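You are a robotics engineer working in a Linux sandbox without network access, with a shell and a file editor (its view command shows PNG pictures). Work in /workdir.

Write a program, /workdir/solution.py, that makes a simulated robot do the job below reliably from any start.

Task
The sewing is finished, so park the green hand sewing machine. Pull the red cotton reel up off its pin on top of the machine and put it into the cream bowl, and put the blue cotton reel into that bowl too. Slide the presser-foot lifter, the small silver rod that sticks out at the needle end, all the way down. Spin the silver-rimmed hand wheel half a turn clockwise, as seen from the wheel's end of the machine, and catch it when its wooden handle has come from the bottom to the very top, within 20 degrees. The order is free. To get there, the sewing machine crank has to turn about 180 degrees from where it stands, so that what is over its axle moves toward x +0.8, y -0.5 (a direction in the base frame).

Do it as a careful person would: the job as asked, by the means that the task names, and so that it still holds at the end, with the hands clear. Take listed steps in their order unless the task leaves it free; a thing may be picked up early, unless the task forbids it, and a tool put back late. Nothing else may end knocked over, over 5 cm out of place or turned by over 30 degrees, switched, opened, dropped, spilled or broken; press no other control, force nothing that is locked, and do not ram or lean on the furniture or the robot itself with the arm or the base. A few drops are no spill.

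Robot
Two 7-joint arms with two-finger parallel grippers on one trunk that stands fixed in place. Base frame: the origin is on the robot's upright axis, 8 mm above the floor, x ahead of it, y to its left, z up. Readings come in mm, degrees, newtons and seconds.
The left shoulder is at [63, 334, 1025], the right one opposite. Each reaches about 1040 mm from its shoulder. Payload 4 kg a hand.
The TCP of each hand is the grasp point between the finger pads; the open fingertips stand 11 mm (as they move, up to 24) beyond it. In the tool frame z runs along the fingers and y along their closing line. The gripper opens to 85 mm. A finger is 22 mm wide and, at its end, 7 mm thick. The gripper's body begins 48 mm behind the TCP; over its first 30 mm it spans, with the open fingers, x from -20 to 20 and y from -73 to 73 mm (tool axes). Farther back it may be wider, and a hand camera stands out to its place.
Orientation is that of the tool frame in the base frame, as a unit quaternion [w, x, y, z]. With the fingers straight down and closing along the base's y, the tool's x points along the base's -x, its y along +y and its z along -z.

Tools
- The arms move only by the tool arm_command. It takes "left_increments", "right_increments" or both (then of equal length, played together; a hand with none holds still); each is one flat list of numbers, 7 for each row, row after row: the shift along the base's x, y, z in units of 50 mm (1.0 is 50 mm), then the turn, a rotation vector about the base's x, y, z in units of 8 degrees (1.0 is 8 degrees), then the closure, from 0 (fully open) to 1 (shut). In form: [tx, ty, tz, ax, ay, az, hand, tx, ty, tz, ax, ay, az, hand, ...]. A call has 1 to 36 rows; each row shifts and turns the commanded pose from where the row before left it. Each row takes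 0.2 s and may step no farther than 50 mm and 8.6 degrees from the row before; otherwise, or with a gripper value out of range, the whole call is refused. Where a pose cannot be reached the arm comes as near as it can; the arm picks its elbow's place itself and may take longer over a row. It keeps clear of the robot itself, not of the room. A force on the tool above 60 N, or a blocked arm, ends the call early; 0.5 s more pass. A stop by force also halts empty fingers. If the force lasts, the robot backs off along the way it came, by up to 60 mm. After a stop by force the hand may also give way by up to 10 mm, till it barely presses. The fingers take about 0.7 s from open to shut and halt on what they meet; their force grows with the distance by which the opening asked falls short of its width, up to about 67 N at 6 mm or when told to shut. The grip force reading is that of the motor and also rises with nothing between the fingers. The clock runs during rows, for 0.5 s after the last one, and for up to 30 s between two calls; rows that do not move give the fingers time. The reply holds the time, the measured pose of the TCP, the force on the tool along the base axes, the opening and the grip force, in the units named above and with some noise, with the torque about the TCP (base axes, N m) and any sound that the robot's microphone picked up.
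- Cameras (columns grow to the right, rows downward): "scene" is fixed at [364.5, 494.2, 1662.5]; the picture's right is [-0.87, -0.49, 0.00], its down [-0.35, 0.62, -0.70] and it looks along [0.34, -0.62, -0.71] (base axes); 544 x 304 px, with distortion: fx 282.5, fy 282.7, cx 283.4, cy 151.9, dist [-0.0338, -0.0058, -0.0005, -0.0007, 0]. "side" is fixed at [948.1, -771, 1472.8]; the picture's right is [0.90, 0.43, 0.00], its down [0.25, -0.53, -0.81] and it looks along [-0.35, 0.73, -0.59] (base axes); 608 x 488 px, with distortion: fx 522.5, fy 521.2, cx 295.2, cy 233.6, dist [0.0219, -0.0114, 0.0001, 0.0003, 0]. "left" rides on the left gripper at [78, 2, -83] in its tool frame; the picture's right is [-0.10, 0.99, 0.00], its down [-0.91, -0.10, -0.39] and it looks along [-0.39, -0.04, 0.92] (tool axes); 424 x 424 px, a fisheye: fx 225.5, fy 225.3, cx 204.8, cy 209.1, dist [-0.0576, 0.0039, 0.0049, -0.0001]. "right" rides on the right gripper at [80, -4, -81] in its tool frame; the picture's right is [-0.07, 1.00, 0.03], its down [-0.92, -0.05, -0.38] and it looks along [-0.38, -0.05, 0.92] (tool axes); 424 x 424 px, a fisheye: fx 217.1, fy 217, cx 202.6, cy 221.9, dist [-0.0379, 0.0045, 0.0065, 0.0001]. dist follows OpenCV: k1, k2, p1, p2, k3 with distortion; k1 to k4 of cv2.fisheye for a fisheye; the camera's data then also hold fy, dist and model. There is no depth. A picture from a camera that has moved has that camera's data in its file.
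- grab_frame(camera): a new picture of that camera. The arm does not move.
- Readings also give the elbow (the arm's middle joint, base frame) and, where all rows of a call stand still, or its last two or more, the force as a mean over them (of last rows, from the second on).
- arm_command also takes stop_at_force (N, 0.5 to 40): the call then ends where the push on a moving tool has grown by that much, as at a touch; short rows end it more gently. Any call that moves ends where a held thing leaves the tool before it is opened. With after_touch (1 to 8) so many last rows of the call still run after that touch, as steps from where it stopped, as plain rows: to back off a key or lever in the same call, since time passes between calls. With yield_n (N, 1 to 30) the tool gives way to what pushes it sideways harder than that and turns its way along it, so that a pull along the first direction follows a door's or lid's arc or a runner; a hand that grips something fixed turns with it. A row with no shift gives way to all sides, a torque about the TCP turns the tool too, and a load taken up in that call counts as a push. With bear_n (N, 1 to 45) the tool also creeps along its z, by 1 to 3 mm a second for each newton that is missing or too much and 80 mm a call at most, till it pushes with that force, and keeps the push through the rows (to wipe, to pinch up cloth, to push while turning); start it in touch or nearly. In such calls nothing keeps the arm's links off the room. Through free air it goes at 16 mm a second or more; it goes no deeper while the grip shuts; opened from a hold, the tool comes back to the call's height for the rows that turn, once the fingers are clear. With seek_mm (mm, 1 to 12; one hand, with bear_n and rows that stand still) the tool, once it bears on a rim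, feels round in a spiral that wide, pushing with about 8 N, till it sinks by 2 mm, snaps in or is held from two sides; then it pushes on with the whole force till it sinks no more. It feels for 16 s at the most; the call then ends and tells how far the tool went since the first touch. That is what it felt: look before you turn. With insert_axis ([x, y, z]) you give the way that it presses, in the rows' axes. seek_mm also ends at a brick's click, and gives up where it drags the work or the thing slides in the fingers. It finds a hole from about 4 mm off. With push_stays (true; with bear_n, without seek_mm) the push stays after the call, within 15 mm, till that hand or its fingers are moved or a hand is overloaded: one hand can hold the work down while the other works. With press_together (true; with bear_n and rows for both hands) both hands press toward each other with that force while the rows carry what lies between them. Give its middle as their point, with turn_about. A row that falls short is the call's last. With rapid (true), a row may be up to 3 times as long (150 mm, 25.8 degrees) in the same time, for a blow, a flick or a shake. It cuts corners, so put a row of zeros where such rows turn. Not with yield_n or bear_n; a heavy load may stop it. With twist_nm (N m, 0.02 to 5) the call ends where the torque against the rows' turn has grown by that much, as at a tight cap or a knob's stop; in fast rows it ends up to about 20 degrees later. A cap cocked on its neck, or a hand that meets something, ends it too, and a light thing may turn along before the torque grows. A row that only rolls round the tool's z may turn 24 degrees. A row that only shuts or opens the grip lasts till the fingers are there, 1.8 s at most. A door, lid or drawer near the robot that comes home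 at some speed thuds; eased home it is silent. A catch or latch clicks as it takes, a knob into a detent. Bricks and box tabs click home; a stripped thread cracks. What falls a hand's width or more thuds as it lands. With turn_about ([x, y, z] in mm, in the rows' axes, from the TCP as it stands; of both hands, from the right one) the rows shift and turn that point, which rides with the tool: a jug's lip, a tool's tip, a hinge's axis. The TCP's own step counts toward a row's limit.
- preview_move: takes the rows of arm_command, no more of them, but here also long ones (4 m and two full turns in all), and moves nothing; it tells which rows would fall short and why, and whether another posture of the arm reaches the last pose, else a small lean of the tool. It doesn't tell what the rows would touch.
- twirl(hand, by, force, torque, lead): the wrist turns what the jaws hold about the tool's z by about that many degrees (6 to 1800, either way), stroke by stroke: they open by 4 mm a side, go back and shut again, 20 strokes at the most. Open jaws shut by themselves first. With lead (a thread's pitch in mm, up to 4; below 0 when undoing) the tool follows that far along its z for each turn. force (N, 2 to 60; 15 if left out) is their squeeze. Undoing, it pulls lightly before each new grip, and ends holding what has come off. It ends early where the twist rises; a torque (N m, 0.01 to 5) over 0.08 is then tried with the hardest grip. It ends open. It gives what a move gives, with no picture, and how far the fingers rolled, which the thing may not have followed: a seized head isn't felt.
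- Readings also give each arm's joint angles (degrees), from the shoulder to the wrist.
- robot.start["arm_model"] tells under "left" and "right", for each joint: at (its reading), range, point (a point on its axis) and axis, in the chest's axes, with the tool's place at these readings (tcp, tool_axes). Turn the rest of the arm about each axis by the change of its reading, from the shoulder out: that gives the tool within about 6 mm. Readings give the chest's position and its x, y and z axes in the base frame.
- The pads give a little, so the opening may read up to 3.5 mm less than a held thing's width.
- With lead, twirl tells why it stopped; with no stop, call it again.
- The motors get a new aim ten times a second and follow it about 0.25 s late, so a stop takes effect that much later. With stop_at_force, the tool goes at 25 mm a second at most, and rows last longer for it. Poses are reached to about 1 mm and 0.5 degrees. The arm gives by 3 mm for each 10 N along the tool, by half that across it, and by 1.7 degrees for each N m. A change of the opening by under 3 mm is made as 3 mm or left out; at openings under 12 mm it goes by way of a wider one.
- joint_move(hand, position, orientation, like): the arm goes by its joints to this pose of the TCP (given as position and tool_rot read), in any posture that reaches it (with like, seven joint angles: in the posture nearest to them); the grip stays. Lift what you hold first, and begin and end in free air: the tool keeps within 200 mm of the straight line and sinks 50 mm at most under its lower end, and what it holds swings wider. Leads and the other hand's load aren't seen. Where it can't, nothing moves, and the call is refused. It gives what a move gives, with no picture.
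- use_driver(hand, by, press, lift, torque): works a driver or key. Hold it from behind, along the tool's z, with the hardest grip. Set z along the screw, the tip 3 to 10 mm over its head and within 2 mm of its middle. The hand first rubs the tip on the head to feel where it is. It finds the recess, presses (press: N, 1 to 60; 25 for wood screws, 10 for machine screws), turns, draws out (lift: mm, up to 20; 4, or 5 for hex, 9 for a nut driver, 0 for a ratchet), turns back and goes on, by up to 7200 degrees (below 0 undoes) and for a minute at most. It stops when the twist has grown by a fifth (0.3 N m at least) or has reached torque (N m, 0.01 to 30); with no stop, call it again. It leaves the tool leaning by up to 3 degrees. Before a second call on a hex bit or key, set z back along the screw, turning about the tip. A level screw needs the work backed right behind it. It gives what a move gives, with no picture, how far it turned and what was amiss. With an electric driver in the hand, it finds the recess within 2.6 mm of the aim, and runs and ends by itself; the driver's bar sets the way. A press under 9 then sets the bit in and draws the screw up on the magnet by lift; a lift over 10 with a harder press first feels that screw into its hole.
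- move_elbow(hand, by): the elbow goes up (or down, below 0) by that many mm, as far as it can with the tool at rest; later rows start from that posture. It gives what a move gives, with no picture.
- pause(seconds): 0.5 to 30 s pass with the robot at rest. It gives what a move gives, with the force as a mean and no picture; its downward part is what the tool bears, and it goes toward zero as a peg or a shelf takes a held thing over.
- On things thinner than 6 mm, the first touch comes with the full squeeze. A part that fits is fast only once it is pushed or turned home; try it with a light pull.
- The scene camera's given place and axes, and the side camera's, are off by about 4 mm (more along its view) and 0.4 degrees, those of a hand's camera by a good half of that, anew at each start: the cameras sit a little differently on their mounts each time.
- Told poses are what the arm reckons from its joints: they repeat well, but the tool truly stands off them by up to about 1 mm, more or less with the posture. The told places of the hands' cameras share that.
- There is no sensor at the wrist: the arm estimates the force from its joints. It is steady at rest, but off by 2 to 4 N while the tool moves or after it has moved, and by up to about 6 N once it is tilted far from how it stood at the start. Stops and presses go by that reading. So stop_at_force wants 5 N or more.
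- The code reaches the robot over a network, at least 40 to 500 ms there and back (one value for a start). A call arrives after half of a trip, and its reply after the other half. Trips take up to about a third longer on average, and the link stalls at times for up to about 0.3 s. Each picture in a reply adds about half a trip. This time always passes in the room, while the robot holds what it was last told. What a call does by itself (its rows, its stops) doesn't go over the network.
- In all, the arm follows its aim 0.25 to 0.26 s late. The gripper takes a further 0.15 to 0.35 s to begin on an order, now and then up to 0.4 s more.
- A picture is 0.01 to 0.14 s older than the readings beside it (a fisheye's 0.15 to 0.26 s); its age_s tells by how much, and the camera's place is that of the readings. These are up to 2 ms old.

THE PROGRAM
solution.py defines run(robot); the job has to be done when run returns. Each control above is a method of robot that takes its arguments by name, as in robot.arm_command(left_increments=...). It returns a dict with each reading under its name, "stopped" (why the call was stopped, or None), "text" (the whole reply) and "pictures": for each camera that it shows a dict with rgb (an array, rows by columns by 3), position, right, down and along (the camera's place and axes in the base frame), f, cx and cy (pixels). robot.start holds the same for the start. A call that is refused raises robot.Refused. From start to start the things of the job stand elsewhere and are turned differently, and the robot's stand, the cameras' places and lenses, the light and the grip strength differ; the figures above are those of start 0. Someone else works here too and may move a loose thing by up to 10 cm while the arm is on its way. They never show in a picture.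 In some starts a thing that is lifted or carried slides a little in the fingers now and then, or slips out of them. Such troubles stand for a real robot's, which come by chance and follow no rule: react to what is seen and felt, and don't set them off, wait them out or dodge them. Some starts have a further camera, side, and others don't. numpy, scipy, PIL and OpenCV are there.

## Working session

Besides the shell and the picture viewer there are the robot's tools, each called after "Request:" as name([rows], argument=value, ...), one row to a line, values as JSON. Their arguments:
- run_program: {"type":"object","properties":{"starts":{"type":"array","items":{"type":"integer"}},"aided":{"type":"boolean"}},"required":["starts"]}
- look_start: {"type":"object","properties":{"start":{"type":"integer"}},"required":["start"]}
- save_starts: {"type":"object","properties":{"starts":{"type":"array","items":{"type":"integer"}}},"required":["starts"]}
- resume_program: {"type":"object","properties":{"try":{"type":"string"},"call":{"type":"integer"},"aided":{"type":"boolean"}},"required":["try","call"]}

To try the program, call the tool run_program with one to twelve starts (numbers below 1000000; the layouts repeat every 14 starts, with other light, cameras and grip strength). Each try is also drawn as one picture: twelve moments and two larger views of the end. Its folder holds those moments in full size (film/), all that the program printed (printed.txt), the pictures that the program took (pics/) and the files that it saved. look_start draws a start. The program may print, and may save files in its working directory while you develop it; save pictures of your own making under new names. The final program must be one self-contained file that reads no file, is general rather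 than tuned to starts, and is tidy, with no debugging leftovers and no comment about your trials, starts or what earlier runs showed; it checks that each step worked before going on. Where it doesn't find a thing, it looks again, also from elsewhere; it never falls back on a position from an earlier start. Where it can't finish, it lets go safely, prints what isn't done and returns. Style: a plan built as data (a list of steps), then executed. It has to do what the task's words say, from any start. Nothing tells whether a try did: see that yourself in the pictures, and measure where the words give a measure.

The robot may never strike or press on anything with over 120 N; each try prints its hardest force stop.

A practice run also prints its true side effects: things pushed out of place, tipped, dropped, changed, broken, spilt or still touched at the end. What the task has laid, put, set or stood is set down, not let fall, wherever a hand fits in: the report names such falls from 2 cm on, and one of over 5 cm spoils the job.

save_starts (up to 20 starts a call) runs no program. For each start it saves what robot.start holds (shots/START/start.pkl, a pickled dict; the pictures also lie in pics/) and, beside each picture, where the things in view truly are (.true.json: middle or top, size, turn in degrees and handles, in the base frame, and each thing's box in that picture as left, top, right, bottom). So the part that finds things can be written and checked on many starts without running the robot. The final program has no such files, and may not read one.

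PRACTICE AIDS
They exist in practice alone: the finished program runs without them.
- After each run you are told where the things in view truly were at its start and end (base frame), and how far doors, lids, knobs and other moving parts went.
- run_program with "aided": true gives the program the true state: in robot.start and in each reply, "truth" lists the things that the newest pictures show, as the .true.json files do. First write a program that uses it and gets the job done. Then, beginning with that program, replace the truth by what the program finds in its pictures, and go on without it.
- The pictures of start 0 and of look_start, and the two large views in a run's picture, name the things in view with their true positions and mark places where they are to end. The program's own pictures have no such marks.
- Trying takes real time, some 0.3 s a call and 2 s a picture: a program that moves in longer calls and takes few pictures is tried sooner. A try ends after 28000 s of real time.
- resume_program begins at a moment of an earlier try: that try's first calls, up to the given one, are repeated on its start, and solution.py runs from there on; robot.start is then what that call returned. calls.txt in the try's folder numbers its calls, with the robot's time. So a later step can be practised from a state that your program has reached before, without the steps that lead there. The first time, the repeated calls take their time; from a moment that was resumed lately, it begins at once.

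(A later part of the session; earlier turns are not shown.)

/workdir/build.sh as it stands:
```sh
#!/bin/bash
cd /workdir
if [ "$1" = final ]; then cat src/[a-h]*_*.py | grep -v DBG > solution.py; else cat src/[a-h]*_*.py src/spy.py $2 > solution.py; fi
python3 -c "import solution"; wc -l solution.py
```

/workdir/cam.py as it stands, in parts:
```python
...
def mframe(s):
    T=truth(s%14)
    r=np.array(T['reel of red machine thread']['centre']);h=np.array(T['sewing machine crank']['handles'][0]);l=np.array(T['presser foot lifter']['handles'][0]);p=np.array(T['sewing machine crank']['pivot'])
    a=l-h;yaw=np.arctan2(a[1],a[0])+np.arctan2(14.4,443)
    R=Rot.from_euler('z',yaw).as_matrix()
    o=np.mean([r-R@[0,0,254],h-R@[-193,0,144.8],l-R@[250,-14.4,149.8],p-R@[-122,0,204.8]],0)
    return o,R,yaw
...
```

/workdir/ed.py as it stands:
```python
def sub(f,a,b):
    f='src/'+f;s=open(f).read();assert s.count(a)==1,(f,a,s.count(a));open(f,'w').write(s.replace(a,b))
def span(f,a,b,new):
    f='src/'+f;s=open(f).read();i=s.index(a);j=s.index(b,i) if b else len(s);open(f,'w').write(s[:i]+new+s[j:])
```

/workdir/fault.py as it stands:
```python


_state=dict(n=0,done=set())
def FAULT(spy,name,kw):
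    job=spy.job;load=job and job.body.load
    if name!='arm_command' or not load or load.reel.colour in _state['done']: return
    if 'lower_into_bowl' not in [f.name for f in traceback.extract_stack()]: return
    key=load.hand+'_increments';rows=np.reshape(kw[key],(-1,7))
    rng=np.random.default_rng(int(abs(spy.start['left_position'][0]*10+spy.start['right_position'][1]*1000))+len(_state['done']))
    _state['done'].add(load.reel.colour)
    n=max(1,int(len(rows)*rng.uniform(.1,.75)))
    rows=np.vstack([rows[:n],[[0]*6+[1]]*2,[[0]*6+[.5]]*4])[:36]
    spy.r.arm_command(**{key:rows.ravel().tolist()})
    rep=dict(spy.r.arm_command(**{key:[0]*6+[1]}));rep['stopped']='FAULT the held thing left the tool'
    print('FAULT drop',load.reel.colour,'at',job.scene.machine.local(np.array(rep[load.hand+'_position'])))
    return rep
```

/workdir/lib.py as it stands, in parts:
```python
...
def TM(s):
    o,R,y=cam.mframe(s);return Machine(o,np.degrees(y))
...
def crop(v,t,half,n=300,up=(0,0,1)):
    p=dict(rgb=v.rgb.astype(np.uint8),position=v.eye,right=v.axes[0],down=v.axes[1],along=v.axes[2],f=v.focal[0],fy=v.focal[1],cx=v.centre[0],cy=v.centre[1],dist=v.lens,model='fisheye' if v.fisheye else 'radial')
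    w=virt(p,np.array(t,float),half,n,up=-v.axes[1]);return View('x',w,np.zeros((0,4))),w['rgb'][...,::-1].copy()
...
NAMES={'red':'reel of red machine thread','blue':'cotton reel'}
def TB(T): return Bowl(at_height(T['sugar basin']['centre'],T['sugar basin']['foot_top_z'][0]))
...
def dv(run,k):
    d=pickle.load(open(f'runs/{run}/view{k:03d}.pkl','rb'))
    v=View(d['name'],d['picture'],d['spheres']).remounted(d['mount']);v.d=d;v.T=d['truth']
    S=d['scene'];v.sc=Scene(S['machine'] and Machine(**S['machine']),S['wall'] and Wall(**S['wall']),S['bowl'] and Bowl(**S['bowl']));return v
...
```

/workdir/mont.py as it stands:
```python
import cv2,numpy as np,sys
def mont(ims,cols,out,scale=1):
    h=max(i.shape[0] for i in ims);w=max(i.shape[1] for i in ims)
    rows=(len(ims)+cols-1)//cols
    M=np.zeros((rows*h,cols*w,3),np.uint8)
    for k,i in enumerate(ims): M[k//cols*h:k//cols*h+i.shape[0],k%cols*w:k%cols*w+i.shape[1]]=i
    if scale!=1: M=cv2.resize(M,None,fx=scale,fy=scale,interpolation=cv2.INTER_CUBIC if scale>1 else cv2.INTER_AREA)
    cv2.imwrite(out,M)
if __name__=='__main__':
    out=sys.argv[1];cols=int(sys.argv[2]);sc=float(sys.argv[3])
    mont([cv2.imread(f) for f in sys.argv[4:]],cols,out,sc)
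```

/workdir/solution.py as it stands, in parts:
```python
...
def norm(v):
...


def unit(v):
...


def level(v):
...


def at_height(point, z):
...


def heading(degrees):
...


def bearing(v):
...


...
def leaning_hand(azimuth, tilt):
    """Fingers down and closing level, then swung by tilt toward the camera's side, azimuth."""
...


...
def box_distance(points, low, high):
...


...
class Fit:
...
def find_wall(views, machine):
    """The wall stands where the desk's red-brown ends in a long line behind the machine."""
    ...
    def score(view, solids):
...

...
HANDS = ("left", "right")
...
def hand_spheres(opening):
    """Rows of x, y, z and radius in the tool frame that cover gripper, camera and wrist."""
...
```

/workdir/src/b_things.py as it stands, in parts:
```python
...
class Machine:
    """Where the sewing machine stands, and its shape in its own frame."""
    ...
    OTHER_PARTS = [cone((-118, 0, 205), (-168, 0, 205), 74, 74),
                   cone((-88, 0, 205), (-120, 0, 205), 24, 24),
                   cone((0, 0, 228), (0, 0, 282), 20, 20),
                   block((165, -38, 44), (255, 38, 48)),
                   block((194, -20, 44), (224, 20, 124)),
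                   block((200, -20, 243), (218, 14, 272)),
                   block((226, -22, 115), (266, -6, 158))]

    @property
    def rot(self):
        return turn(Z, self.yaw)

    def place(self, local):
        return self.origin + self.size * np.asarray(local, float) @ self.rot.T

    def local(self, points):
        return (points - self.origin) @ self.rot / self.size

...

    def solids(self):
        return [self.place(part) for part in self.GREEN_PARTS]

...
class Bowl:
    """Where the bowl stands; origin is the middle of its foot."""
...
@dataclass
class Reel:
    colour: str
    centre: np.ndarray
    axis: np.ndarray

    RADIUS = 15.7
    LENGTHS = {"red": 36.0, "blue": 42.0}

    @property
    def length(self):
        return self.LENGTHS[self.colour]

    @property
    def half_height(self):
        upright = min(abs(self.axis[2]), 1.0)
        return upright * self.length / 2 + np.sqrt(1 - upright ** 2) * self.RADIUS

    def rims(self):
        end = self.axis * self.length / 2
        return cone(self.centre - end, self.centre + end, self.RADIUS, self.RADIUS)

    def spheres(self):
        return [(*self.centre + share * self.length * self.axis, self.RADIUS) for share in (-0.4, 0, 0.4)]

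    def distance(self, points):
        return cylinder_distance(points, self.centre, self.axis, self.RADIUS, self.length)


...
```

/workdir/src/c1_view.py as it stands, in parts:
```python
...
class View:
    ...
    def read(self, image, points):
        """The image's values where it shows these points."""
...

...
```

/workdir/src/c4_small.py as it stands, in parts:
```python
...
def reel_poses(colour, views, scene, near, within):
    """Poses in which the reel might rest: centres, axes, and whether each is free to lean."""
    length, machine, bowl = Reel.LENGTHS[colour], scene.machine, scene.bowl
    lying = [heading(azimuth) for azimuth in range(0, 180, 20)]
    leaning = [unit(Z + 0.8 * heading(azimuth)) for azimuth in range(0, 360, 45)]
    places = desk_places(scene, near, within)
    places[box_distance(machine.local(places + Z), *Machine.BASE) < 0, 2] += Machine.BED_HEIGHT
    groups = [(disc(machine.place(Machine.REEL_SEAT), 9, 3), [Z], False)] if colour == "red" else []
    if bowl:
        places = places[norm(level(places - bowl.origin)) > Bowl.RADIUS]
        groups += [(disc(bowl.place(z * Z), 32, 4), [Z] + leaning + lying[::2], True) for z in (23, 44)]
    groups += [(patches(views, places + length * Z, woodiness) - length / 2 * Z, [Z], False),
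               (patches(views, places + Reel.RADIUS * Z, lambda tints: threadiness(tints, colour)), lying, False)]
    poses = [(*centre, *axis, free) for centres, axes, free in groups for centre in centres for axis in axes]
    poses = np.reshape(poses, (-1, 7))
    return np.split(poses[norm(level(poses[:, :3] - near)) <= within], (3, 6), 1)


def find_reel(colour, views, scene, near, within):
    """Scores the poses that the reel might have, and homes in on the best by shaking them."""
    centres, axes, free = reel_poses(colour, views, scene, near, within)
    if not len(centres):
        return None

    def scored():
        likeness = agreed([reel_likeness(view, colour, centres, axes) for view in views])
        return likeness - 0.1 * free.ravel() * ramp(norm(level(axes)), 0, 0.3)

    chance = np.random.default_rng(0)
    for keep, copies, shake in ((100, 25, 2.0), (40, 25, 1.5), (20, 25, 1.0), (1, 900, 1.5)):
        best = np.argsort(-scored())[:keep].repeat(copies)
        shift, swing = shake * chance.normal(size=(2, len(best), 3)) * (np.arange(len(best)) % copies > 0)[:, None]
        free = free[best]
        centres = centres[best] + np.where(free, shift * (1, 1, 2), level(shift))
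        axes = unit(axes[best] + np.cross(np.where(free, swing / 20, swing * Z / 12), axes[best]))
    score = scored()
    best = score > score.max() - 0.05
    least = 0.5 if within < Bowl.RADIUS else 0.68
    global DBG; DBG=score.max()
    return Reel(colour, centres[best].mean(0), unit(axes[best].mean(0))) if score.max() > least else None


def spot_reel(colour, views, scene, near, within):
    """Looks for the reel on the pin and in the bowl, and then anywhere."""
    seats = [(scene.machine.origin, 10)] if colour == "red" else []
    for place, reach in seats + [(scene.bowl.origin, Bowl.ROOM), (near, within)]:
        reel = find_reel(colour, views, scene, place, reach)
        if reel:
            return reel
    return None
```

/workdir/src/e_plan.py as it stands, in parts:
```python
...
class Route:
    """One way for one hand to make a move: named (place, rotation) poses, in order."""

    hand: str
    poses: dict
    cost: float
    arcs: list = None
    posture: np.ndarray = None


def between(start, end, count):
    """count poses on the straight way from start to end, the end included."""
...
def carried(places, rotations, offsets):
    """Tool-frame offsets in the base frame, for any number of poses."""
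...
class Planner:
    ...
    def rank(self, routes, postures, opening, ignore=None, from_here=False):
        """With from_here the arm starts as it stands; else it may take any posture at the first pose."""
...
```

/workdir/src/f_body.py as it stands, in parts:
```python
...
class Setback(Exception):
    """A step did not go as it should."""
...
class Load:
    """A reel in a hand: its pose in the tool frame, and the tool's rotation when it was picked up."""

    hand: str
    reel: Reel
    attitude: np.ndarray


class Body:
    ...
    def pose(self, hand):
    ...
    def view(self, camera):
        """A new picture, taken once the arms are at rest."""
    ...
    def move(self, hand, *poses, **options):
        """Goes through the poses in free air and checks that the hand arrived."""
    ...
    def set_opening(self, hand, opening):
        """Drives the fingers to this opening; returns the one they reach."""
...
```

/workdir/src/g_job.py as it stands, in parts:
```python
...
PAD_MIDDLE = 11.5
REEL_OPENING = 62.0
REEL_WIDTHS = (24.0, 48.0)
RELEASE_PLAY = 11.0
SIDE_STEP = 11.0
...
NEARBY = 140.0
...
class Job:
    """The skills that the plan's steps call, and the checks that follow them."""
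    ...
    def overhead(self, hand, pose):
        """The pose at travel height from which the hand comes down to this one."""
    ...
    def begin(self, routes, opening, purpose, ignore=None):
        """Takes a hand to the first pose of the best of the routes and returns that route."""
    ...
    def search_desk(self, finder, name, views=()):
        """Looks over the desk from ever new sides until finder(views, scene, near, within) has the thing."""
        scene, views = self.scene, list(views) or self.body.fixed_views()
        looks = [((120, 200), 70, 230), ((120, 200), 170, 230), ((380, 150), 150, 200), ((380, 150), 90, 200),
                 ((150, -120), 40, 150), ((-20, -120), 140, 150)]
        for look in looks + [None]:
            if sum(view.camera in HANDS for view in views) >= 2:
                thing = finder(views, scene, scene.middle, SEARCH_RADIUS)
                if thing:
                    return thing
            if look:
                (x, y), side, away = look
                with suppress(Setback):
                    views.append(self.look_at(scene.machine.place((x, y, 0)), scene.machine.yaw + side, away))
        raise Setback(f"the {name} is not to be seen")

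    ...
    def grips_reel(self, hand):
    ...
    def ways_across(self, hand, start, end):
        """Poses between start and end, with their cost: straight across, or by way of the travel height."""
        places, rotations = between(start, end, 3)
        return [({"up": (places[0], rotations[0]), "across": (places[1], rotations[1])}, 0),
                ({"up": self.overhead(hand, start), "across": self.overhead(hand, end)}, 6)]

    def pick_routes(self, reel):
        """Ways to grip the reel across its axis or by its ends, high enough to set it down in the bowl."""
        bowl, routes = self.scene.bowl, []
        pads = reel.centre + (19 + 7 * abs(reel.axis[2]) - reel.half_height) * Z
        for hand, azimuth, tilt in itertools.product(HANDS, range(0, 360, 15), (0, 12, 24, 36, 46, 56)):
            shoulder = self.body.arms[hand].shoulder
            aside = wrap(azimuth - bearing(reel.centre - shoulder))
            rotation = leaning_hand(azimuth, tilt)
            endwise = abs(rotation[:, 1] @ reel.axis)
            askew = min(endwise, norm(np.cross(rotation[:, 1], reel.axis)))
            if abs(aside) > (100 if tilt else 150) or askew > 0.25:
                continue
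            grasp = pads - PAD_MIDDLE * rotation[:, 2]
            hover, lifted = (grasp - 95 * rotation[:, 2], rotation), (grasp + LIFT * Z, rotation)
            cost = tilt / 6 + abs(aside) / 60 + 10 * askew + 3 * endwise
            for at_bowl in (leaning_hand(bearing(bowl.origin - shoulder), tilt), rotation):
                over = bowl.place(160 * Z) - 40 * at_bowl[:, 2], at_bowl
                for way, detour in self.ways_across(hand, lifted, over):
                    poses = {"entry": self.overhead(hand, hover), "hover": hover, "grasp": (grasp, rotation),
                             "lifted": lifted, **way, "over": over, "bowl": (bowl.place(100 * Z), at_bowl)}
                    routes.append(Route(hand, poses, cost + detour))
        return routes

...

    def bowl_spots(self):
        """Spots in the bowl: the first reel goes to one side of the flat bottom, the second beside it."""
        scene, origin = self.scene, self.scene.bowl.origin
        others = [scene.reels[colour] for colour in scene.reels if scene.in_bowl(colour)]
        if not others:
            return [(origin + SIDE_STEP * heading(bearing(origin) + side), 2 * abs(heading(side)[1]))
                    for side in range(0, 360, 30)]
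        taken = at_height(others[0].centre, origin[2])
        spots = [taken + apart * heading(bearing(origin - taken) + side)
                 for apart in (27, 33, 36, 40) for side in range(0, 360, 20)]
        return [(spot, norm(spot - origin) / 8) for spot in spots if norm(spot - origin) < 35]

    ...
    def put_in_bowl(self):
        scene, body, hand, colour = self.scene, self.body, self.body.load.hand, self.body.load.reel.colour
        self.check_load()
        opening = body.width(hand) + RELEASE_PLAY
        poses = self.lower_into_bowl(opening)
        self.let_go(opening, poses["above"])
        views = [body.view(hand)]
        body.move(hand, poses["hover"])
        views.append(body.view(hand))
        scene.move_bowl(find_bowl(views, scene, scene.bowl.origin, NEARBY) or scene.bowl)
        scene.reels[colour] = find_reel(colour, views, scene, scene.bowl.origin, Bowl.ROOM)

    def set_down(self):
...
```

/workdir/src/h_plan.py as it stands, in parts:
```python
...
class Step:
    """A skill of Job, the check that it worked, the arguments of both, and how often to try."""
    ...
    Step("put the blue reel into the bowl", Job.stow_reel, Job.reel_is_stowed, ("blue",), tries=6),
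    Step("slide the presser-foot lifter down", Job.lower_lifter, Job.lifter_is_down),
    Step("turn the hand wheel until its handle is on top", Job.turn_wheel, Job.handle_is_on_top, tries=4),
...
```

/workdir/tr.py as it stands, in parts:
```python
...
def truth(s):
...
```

```bash
cd /workdir; grep -B6 -A34 -m1 STOP runs/010_start23/log.txt | grep -v "pic .*fixed_views\|find_wall\|fit_machine" | cut -c1-150; echo; grep -B5 -A26 -m1 STOP runs/010_start7/log.txt | grep -v "pic .*fixed_views\|find_wall\|fit_machine" | cut -c1-150
```

```text
       pic 12 right ['stow_reel', 'pick_up', 'reach_for']
        find_reel blue 140.0 Reel(colour='blue', centre=([699.1, 117.6, 782.6]), axis=([0., 0., 1.])) score 1.0 cpu 0.2
  107.3 arm r [ 72.8 208.8  76.1] F [-0.   2.1 -0.2] w 61.9 q [ 22  54  -8  73 -30  26  59]
  110.3 arm r [102.4 207.7  35.1] F [0.8 1.6 0.5] w 61.9 q [ 24  60  -8  67 -29  25  58]
  112.3 arm r [102.4 207.7  35.5] F [0.8 1.5 0.5] w 31.7 q [ 24  60  -8  67 -29  25  58]
  115.5 arm r [102.1 207.7  96.7] F [ 1.3  2.1 -1.7] w 0.0 q [ 26  55  -4  66 -30  32  54]
STOP 116 stopped in row 14 (right hand): the held thing left the tool; the commanded pose is now the measured one
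put the blue reel into the bowl: stopped in row 14 (right hand): the held thing left the tool; the commanded pose is now the measured one
  120.8 arm r [102.3 207.5 162.8] F [ 1.9  2.3 -2.8] w 0.0 q [ 27  50  -1  62 -28  40  50]
  124.1 arm r [  0.9 253.3 412.4] F [ 1.7  0.9 -1.7] w 0.0 q [ 27  27   3  59 -23  65  39]
  125.9 arm r [  1.2 253.6 411.4] F [ 1.9  1.2 -1. ] w 84.8 q [ 27  27   3  59 -23  65  39]
       pic 15 left ['attempt', 'survey', 'search_machine']
       pic 16 right ['attempt', 'survey', 'search_machine']
  135.9 joi r [-450.4  272.3  430.6] F [ 1.1  1.3 -0.5] w 84.8 q [  3  -1   4  81   0 100   1]
  140.4 joi l [234.8 294.6 406.7] F [ 0.6 -0.   2.8] w 85.3 q [-12  36  -1  45 -35  89  73]
       pic 17 left ['survey', 'overview', 'look_at']
  146.6 joi l [129.6 606.3 429.9] F [ 0.8 -1.5  1.7] w 85.3 q [  1  -1   2  81   0 100   1]
  149.7 joi r [-134.9  278.1  406.8] F [-1.   0.5 -2.5] w 84.8 q [ 37   7  -4  88  23  55 -40]
       pic 18 right ['survey', 'overview', 'look_at']
        find_crank_angle  -2.0 -2.0 score 0.95 cpu 0.0
        find_bowl  620.0 Bowl(origin=([707.1, 254.2, 758.6]), yaw=(4.294623176019587e-05), size=(1.0292602606417145)) score [0.98, 0.97] cpu 0.7
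        find_reel blue 42.0 Reel(colour='blue', centre=([732.2, 260. , 777.3]), axis=([-0.6, -0.2,  0.8])) score 0.52 cpu 0.3
  159.1 joi r [-451.9  271.1  429.5] F [ 2.3  1.4 -0.9] w 84.8 q [12 -2 13 82  0 99  1]
  164.3 joi l [215.8 162.3 409.3] F [3.6 0.9 4.8] w 85.3 q [ 20  29  32  82 -86  41  -3]
       pic 21 left ['carry_out', 'attempt', 'lower_lifter']
  172.6 arm l [250.4  57.6 183.7] F [3.7 1.2 5.9] w 85.3 q [  14   57   24   72 -115   39   24]
       pic 24 left ['carry_out', 'attempt', 'lower_lifter']
        find_lifter_drop   None score 0.79 cpu 0.1
  175.6 arm l [250.1  57.6 183.6] F [3.6 1.3 5.9] w 46.3 q [  14   57   24   72 -115   39   24]
  179.5 arm l [250.1  -9.4 151.7] F [3.6 1.4 5.9] w 46.3 q [  14   67   23   54 -108   33   11]

   60.6 arm l [ 37.5  34.3 296.3] F [ 3.1 -1.8  0.1] w 62.3 q [ 15  44  26  69 -77  39  77]
   63.8 arm l [  7.4   6.9 268. ] F [ 4.2 -3.6  0.6] w 62.3 q [ 16  50  27  61 -78  39  74]
   66.0 arm l [  7.7   6.9 268.2] F [ 4.1 -3.3  0.6] w 31.5 q [ 16  50  27  61 -78  39  74]
   70.2 arm l [  7.7   8.4 343.3] F [ 3.1 -3.1 -0.6] w 31.5 q [ 16  48  31  54 -70  45  61]
   74.4 arm l [137.2  84.6 270.4] F [ 1.1 -4.4  0.6] w 3.7 q [  3  38  21  84 -83  50 102]
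STOP 74 stopped in row 9 (left hand): the held thing left the tool; the commanded pose is now the measured one heard: thud
put the red reel into the bowl: stopped in row 9 (left hand): the held thing left the tool; the commanded pose is now the measured one
   80.3 arm l [137.   84.6 335.3] F [ 2.9 -4.4 -0.5] w 0.0 q [  4  34  23  78 -75  53  90]
   82.9 arm l [183.2 184.4 411.3] F [ 4.4 -3.7  0.4] w 0.0 q [  5  17  25  90 -66  56  86]
   85.2 arm l [183.2 184.2 410.8] F [ 4.6 -3.7  0.3] w 85.1 q [  5  17  25  90 -66  56  86]
       pic 9 left ['attempt', 'survey', 'search_machine']
       pic 10 right ['attempt', 'survey', 'search_machine']
  100.4 joi l [235.3 295.6 409. ] F [ 0.5 -4.6  1. ] w 85.1 q [ 10  -1  11  97 -14  49  23]
       pic 11 left ['survey', 'overview', 'look_at']
  106.5 joi l [341.5 452.5 431.5] F [-0.1 -3.5  0.7] w 85.1 q [10 -1 10 82  0 99  1]
  110.2 joi r [-136.3  279.   408.1] F [ 1.7 -2.8 -2.1] w 85.1 q [ 10  32  -2  52 -26  71  50]
       pic 12 right ['survey', 'overview', 'look_at']
        find_crank_angle  -2.0 -2.0 score 0.72 cpu 0.0
        find_bowl  620.0 Bowl(origin=([604.3, 399.5, 755.6]), yaw=(8.896898076558197e-05), size=(1.0174261820615305)) score [1.0, 1.0] cpu 0.5
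        find_reel red 10 Reel(colour='red', centre=([885.6, 167.5, 815.6]), axis=([-0.4,  0.9,  0. ])) score 0.51 cpu 0.2
        find_reel blue 42.0 None score 0.28 cpu 0.3
        find_reel blue 620.0 Reel(colour='blue', centre=([679.7, 187. , 776.9]), axis=([0., 0., 1.])) score 0.95 cpu 0.6
  123.7 joi r [-289.3  669.7  431.3] F [ 1.  -0.2  0.3] w 85.1 q [ 1 -1  2 82  0 99  1]
put the red reel into the bowl: no clear way to reach the red reel
```

```bash
cd /workdir; cat > t11.py <<'EOF'
from lib import *
import lib
ims=[]
for r,c,ks in (('010_start23','blue',(17,18,19,20)),('010_start7','red',(11,12,13,14))):
    for k in ks:
        v=dv(r,k);t=v.T[NAMES[c]]
        w,im=crop(v,t['centre'] if c=='red' else (np.array(t['centre'])+TB(v.T).origin)/2,110,330);ims.append(im)
    print(t,TM(int(r.split('start')[1])).local(np.array(t['centre'])))
mont(ims,4,'v/a.png')
EOF
python t11.py; grep -h "find_reel" runs/009*/log.txt runs/010*/log.txt | awk '{k=$2" "$3" "($4=="None"?"None":"found"); a[k]=a[k]" "$(NF-2)} END{for(k in a) print k":"a[k]}' | sort | sed 's/ 0\./ /g'
```

```text
{'name': 'cotton reel', 'centre': [733.0, 166.0, 773.0], 'size': [32.0, 30.0, 42.0], 'yaw': 146.0, 'tilt': 90, 'foot_top_z': [753.0, 793.0]} [168.  202.8  14.8]
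{'name': 'reel of red machine thread', 'centre': [880.0, 174.0, 816.0], 'size': [32.0, 32.0, 36.0], 'yaw': -124.0, 'tilt': 90, 'foot_top_z': [795.0, 837.0]} [26.1 16.  59.8]
blue 140.0 found: 1.0 91 1.0 99 95 95 1.0 1.0 96 94 1.0 1.0 1.0 1.0 1.0 1.0 1.0 1.0 1.0 1.0 1.0 1.0 97 97 98 1.0 1.0 1.0 1.0 1.0 98 96 95 92 1.0 1.0
blue 42.0 None: 24 3 32 42 3 3 31 3 35 24 29 2 24 31 33 3 28 31 32 31 31 28
blue 42.0 found: 95 97 99 98 99 99 93 99 99 8 97 52 98 9 99
blue 620.0 found: 94 95 99 96 95 95 95 95 97 96 98 93 96 96 89 95 95 95 95 95 95 95
red 10 None: 11 28 44 27 42 38
red 10 found: 89 68 84 83 88 68 73 88 89 97 83 9 8 89 89 51
red 140.0 found: 1.0 1.0 1.0 1.0 94 1.0 1.0 93 9 9 1.0 1.0 1.0 1.0 1.0 95 93 1.0 1.0 1.0 1.0 1.0 1.0 1.0 1.0 89 1.0 1.0 89 89
red 42.0 None: 27 24 22 22 2 21
red 42.0 found: 1.0 99 1.0 98 99 1.0 99 1.0 1.0 1.0 1.0 99 99
red 620.0 found: 9 92 92 89 92 87
```

View /workdir/v/a.png

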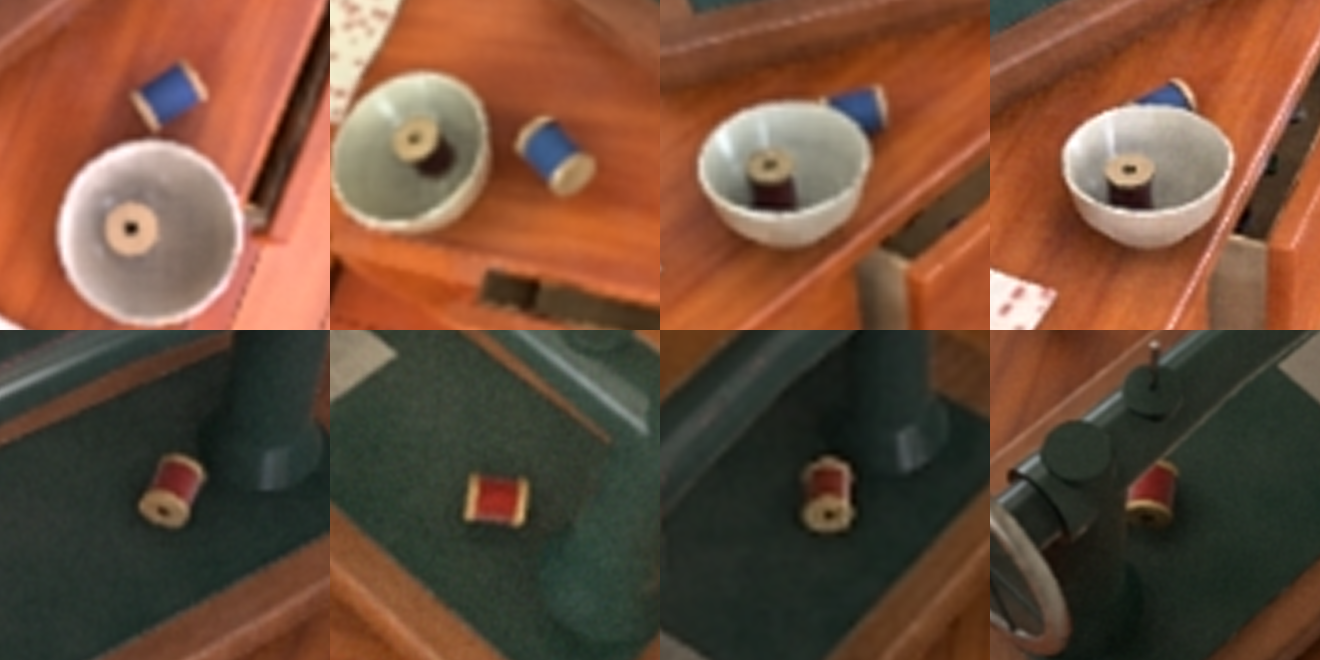

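```bash
cd /workdir && python - <<'EOF'
from ed import *
sub('b_things.py','''class Reel:
    colour: str
    centre: np.ndarray
    axis: np.ndarray
''','''class Reel:
    """Where a reel is; likeness tells how well the pictures bore that out."""

    colour: str
    centre: np.ndarray
    axis: np.ndarray
    likeness: float = 1.0
''')
span('b_things.py','''    @property
    def half_height''','    def rims','''    def extent(self, direction):
        return abs(self.axis @ direction) * self.length + norm(np.cross(self.axis, direction)) * 2 * self.RADIUS

''')
sub('c4_small.py','''    poses = np.reshape(poses, (-1, 7))
''','''    poses = np.reshape(poses, (-1, 7))
    for other in scene.reels.values():
        if other and other.colour != colour:
            poses = poses[other.distance(poses[:, :3]) > 3]
''')
sub('c4_small.py','def find_reel(colour, views, scene, near, within):','def find_reel(colour, views, scene, near, within, benefit=0.0):')
sub('c4_small.py','return likeness - 0.1 * free','return likeness + benefit - 0.1 * free')
span('c4_small.py','    least = 0.5 if within',None,'''    global DBG; DBG=score.max()
    reel = Reel(colour, centres[best].mean(0), unit(axes[best].mean(0)), score.max())
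    return reel if reel.likeness > 0.68 else None


def spot_reel(colour, views, scene, near, within):
    """The best match for the reel; on its pin, where little shows of it, it has the benefit of the doubt."""
    searches = [(near, within), (scene.bowl.origin, Bowl.ROOM)] + [(scene.machine.origin, 10, 0.16)] * (colour == "red")
    reels = [find_reel(colour, views, scene, *search) for search in searches]
    return max(filter(None, reels), key=lambda reel: reel.likeness, default=None)


''')
sub('c4_small.py','return likeness + benefit - 0.1 * free','return likeness + benefit * scene.machine.on_pin(centres) - 0.1 * free')
sub('b_things.py','''    def solids(self):
        return [self.place(part) for part in self.GREEN_PARTS]''','''    def on_pin(self, points):
        return norm(self.local(points) - self.REEL_SEAT) < 25

    def solids(self):
        return [self.place(part) for part in self.GREEN_PARTS]''')
sub('f_body.py','''its pose in the tool frame, and the tool's rotation when it was picked up."""''','''its pose in the tool frame, and the tilt at which the hand is to set it down."""''')
sub('f_body.py','attitude: np.ndarray','tilt: float')
sub('e_plan.py','''    arcs: list = None
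''','''    arcs: list = None
    final_tilt: float = None
''')
sub('g_job.py','REEL_OPENING = 62.0\n','REEL_OPENINGS = (62.0, 52.0, 42.0)\nREEL_TILTS = (0, 12, 24, 36, 46, 56, 66, -24, -36, -44)\n')
sub('g_job.py','''        places, rotations = between(start, end, 3)
''','''        places, rotations = between(start, end, 3)
        places[:, 2] = np.maximum(places[:, 2], self.scene.desk + 125)
''')
span('g_job.py','    def pick_routes','    def bowl_spots','''    def outward_hand(self, hand, target, tilt, aside=0):
        """A leaning hand whose fingers point away from its shoulder, or aside of that by some degrees."""
        return leaning_hand(bearing(target - self.body.arms[hand].shoulder) + 180 * (tilt < 0) + aside, tilt)

    def way_out(self, reel, grasp):
        """Poses that draw the reel straight up off the pin, or else back along the fingers."""
        place, rotation = grasp
        onward = 60 * Z if self.scene.machine.on_pin(reel.centre) else -80 * rotation[:, 2]
        return {"raised": (place + 15 * Z, rotation), "lifted": (place + 15 * Z + onward, rotation)}

    def pick_routes(self, reel, opening):
        """Ways to grip the reel across its axis or by its ends, and to carry it to the bowl."""
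        bowl, routes = self.scene.bowl, []
        upright = abs(reel.axis[2]) > 0.9
        pads = reel.centre + ((26 if upright else 19) - reel.extent(Z) / 2) * Z
        for hand, aside, tilt in itertools.product(HANDS, range(-135, 136, 15), REEL_TILTS):
            rotation = self.outward_hand(hand, reel.centre, tilt, aside)
            endwise = abs(rotation[:, 1] @ reel.axis)
            askew = min(endwise, norm(np.cross(rotation[:, 1], reel.axis)))
            if askew > 0.4 or reel.extent(rotation[:, 1]) > opening - 6:
                continue
            grasp = pads - PAD_MIDDLE * rotation[:, 2], rotation
            hover, out = (grasp[0] - 95 * rotation[:, 2], rotation), self.way_out(reel, grasp)
            cost = abs(tilt) / 6 + 8 * (tilt < 0) + abs(aside) / 60 + 15 * askew + 3 * endwise
            final = np.clip(tilt, -24, 46 if upright else 24)
            for at_bowl in (self.outward_hand(hand, bowl.origin, final), self.outward_hand(hand, reel.centre, final, aside)):
                over = bowl.place(160 * Z) - 40 * at_bowl[:, 2], at_bowl
                for way, detour in self.ways_across(hand, out["lifted"], over):
                    poses = {"entry": self.overhead(hand, hover), "hover": hover, "grasp": grasp, **out, **way,
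                             "over": over, "bowl": (bowl.place(100 * Z), at_bowl)}
                    routes.append(Route(hand, poses, cost + detour, final_tilt=final))
        return routes

    def begin_pick(self, reel):
        """Starts on the way to the reel with the widest opening that fits in; returns route and opening."""
        for opening in REEL_OPENINGS:
            with suppress(Setback):
                return self.begin(self.pick_routes(reel, opening), opening, "reach the reel", reel.colour), opening
        raise Setback(f"no clear way to reach the {reel.colour} reel")

    def reach_for(self, colour):
        """Brings an open hand close to the reel, looking on the way; returns its route and its grasp."""
        scene, body = self.scene, self.body
        for _ in range(4):
            planned = scene.reels[colour]
            route, opening = self.begin_pick(planned)
            hand, (place, rotation), shift = route.hand, route.poses["grasp"], np.zeros(3)
            for distance in (95, 50):
                body.move(hand, (place + shift - distance * rotation[:, 2], rotation))
                reel = scene.reels[colour] = find_reel(colour, [body.view(hand)], scene, planned.centre, NEARBY)
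                if not reel:
                    raise Setback(f"the {colour} reel is not where it was")
                shift = reel.centre - planned.centre
                if norm(shift) > 15 or abs(reel.axis @ planned.axis) < 0.96:
                    break
            else:
                body.set_opening(hand, opening)
                return route, (place + shift, rotation)
            body.move(hand, route.poses["hover"])
        raise Setback(f"the {colour} reel does not stay in one place")

    def pick_up(self, colour):
        scene, body = self.scene, self.body
        route, grasp = self.reach_for(colour)
        hand = route.hand
        body.move(hand, grasp, mm=5, stop_at_force=10)
        width = body.set_opening(hand, 0)
        if not self.grips_reel(hand):
            raise Setback(f"the fingers closed to {width:.0f} mm, so they missed the {colour} reel")
        reel, scene.reels[colour] = scene.reels[colour], None
        place, rotation = body.pose(hand)
        in_hand = Reel(colour, (reel.centre - place) @ rotation * (1, 0, 1), reel.axis @ rotation)
        body.load = Load(hand, in_hand, route.final_tilt)
        body.move(hand, *self.way_out(reel, (place, rotation)).values(), mm=5)

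    def lowering_routes(self, spots, opening):
        """Ways to lower the held reel over one of the (place, cost) spots, as far as it and the hand fit."""
        scene, load = self.scene, self.body.load
        start, rims = self.body.pose(load.hand), load.reel.rims()
        spheres = np.vstack([hand_spheres(opening) + (0, 0, 0, 2), np.column_stack([rims, np.full(len(rims), 0.5)])])
        spheres = spheres[spheres[:, 2] > -90]
        things = [thing for thing in (scene.bowl, *scene.reels.values()) if thing]
        heights = np.arange(120, 20, -2.0)[:, None] * Z
        routes = []
        for (spot, cost), aside in itertools.product(spots, range(-90, 91, 30)):
            rotation = self.outward_hand(load.hand, spot, load.tilt, aside)
            column = spot - level(rotation @ load.reel.centre) + heights
            points = carried(column, rotation, spheres[:, :3])
            gaps = np.min([points[..., 2] - scene.desk] + [thing.distance(points) for thing in things], 0)
            down = column[max(np.argmax([*(gaps < spheres[:, 3]).any(1), True]) - 1, 0)]
            outward = level(spot - scene.bowl.origin)
            above = down + 55 * Z + np.clip(norm(outward) - SIDE_STEP, 0, 8) * unit(outward)
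            hover = above - 55 * rotation[:, 2], rotation
            for way, detour in self.ways_across(load.hand, start, hover):
                poses = {"start": start, **way, "hover": hover, "above": (above, rotation), "down": (down, rotation)}
                routes.append(Route(load.hand, poses, cost + detour + abs(aside) / 60 + (down[2] - scene.desk) / 2))
        return routes

''')
EOF
./build.sh final && cp solution.py sol_t.py && ./build.sh dev && cat > cover.py <<'EOF'
import sys,time,numpy as np,tr,cam
from sol_t import *
class Fake:
    def __init__(s,st): s.start=st
def job_at(s):
    j=Job(Fake(tr.start(s)));o,R,y=cam.mframe(s);m=j.scene.machine=Machine(o,np.degrees(y))
    j.scene.wall=find_wall(j.first_views,m)
    T=tr.truth(s) if hasattr(tr,'truth') else tr.T(s)
    j.scene.bowl=Bowl(at_height(T['sugar basin']['centre'],o[2]))
    j.blue=Reel('blue',at_height(T['cotton reel']['centre'],o[2]+21),Z)
    j.body.readings=dict(j.body.readings)
    for h in HANDS: j.body.readings[h+'_joint angles']=[0,0,0,81,0,100,0]
    return j
def pick(j,reel):
    for op in REEL_OPENINGS:
        r=j.planner.rank(j.pick_routes(reel,op),j.body.postures,op,reel.colour)
        if r: return r[0],op
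    return None,None
if __name__=='__main__':
  for s in map(int,sys.argv[1:]):
    j=job_at(s);m=j.scene.machine;rng=np.random.default_rng(s);out=[];t=time.time();ok=0
    while len(out)+ok<8:
        p=m.origin+rng.uniform()*(j.scene.bowl.origin-m.origin)+level(rng.normal(size=3))*60
        l=m.local(p)
        if l[1]>100+(l[0]+300)*4/7-15: continue
        bed=box_distance(l+Z,*Machine.BASE)<0
        reel=Reel('red',p+(15.7+44*bed)*Z,heading(rng.uniform(0,180)))
        j.scene.reels={'red':None,'blue':j.blue}
        if j.scene.distance(reel.rims()+Z).min()<0 or norm(level(p-j.scene.bowl.origin))<55: continue
        r,op=pick(j,reel)
        if r: ok+=1
        else: out.append((*np.int32(l[:2]).tolist(),int(bearing(reel.axis@m.rot)%180),'bowl%d'%norm(level(p-j.scene.bowl.origin))))
    print(s,ok,out,'%.0fs'%(time.time()-t),flush=True)
EOF
grep -n "^def" tr.py; export OMP_NUM_THREADS=1 OPENBLAS_NUM_THREADS=1; (python cover.py 0 1 2 3 4 5 6 & python cover.py 7 8 9 10 11 12 13; wait) 2>&1 | tail -20
```

```text
1719 solution.py
1772 solution.py
2:def truth(s):
7:def start(s): return pickle.load(open(f'shots/{s}/start.pkl','rb'))
7 8 [] 37s
0 7 [(19, -80, 53, 'bowl513')] 45s
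8 8 [] 35s
1 8 [] 40s
9 7 [(29, -21, 152, 'bowl352')] 39s
2 8 [] 32s
10 8 [] 35s
3 7 [(-56, -79, 15, 'bowl519')] 41s
11 6 [(99, -60, 104, 'bowl414'), (72, -19, 61, 'bowl400')] 44s
4 8 [] 34s
12 8 [] 35s
5 8 [] 37s
13 8 [] 39s
6 5 [(237, -60, 104, 'bowl294'), (130, -41, 173, 'bowl329'), (321, 143, 134, 'bowl76')] 48s
```

```bash
cd /workdir && python - <<'EOF'
from ed import *
sub('g_job.py','''        scene.reels[colour] = find_reel(colour, views, scene, scene.bowl.origin, Bowl.ROOM)
''','''        for name in [colour, *filter(scene.in_bowl, scene.reels)]:
            scene.reels[name] = find_reel(name, views, scene, scene.bowl.origin, Bowl.ROOM)
''')
sub('g_job.py','''        for look in looks + [None]:''','''        if scene.bowl:
            looks.insert(0, (scene.machine.local(scene.bowl.origin)[:2], 130, 60))
        for look in looks + [None]:''')
sub('h_plan.py','''    Step("slide the''','''    Step("see that the red reel is in the bowl, too", Job.stow_reel, Job.reel_is_stowed, ("red",), tries=2),
    Step("slide the''')
s=open('src/h_plan.py').read().replace('tries=6','tries=5');open('src/h_plan.py','w').write(s)
EOF
./build.sh dev fault.py
```

```text
1792 solution.py
```

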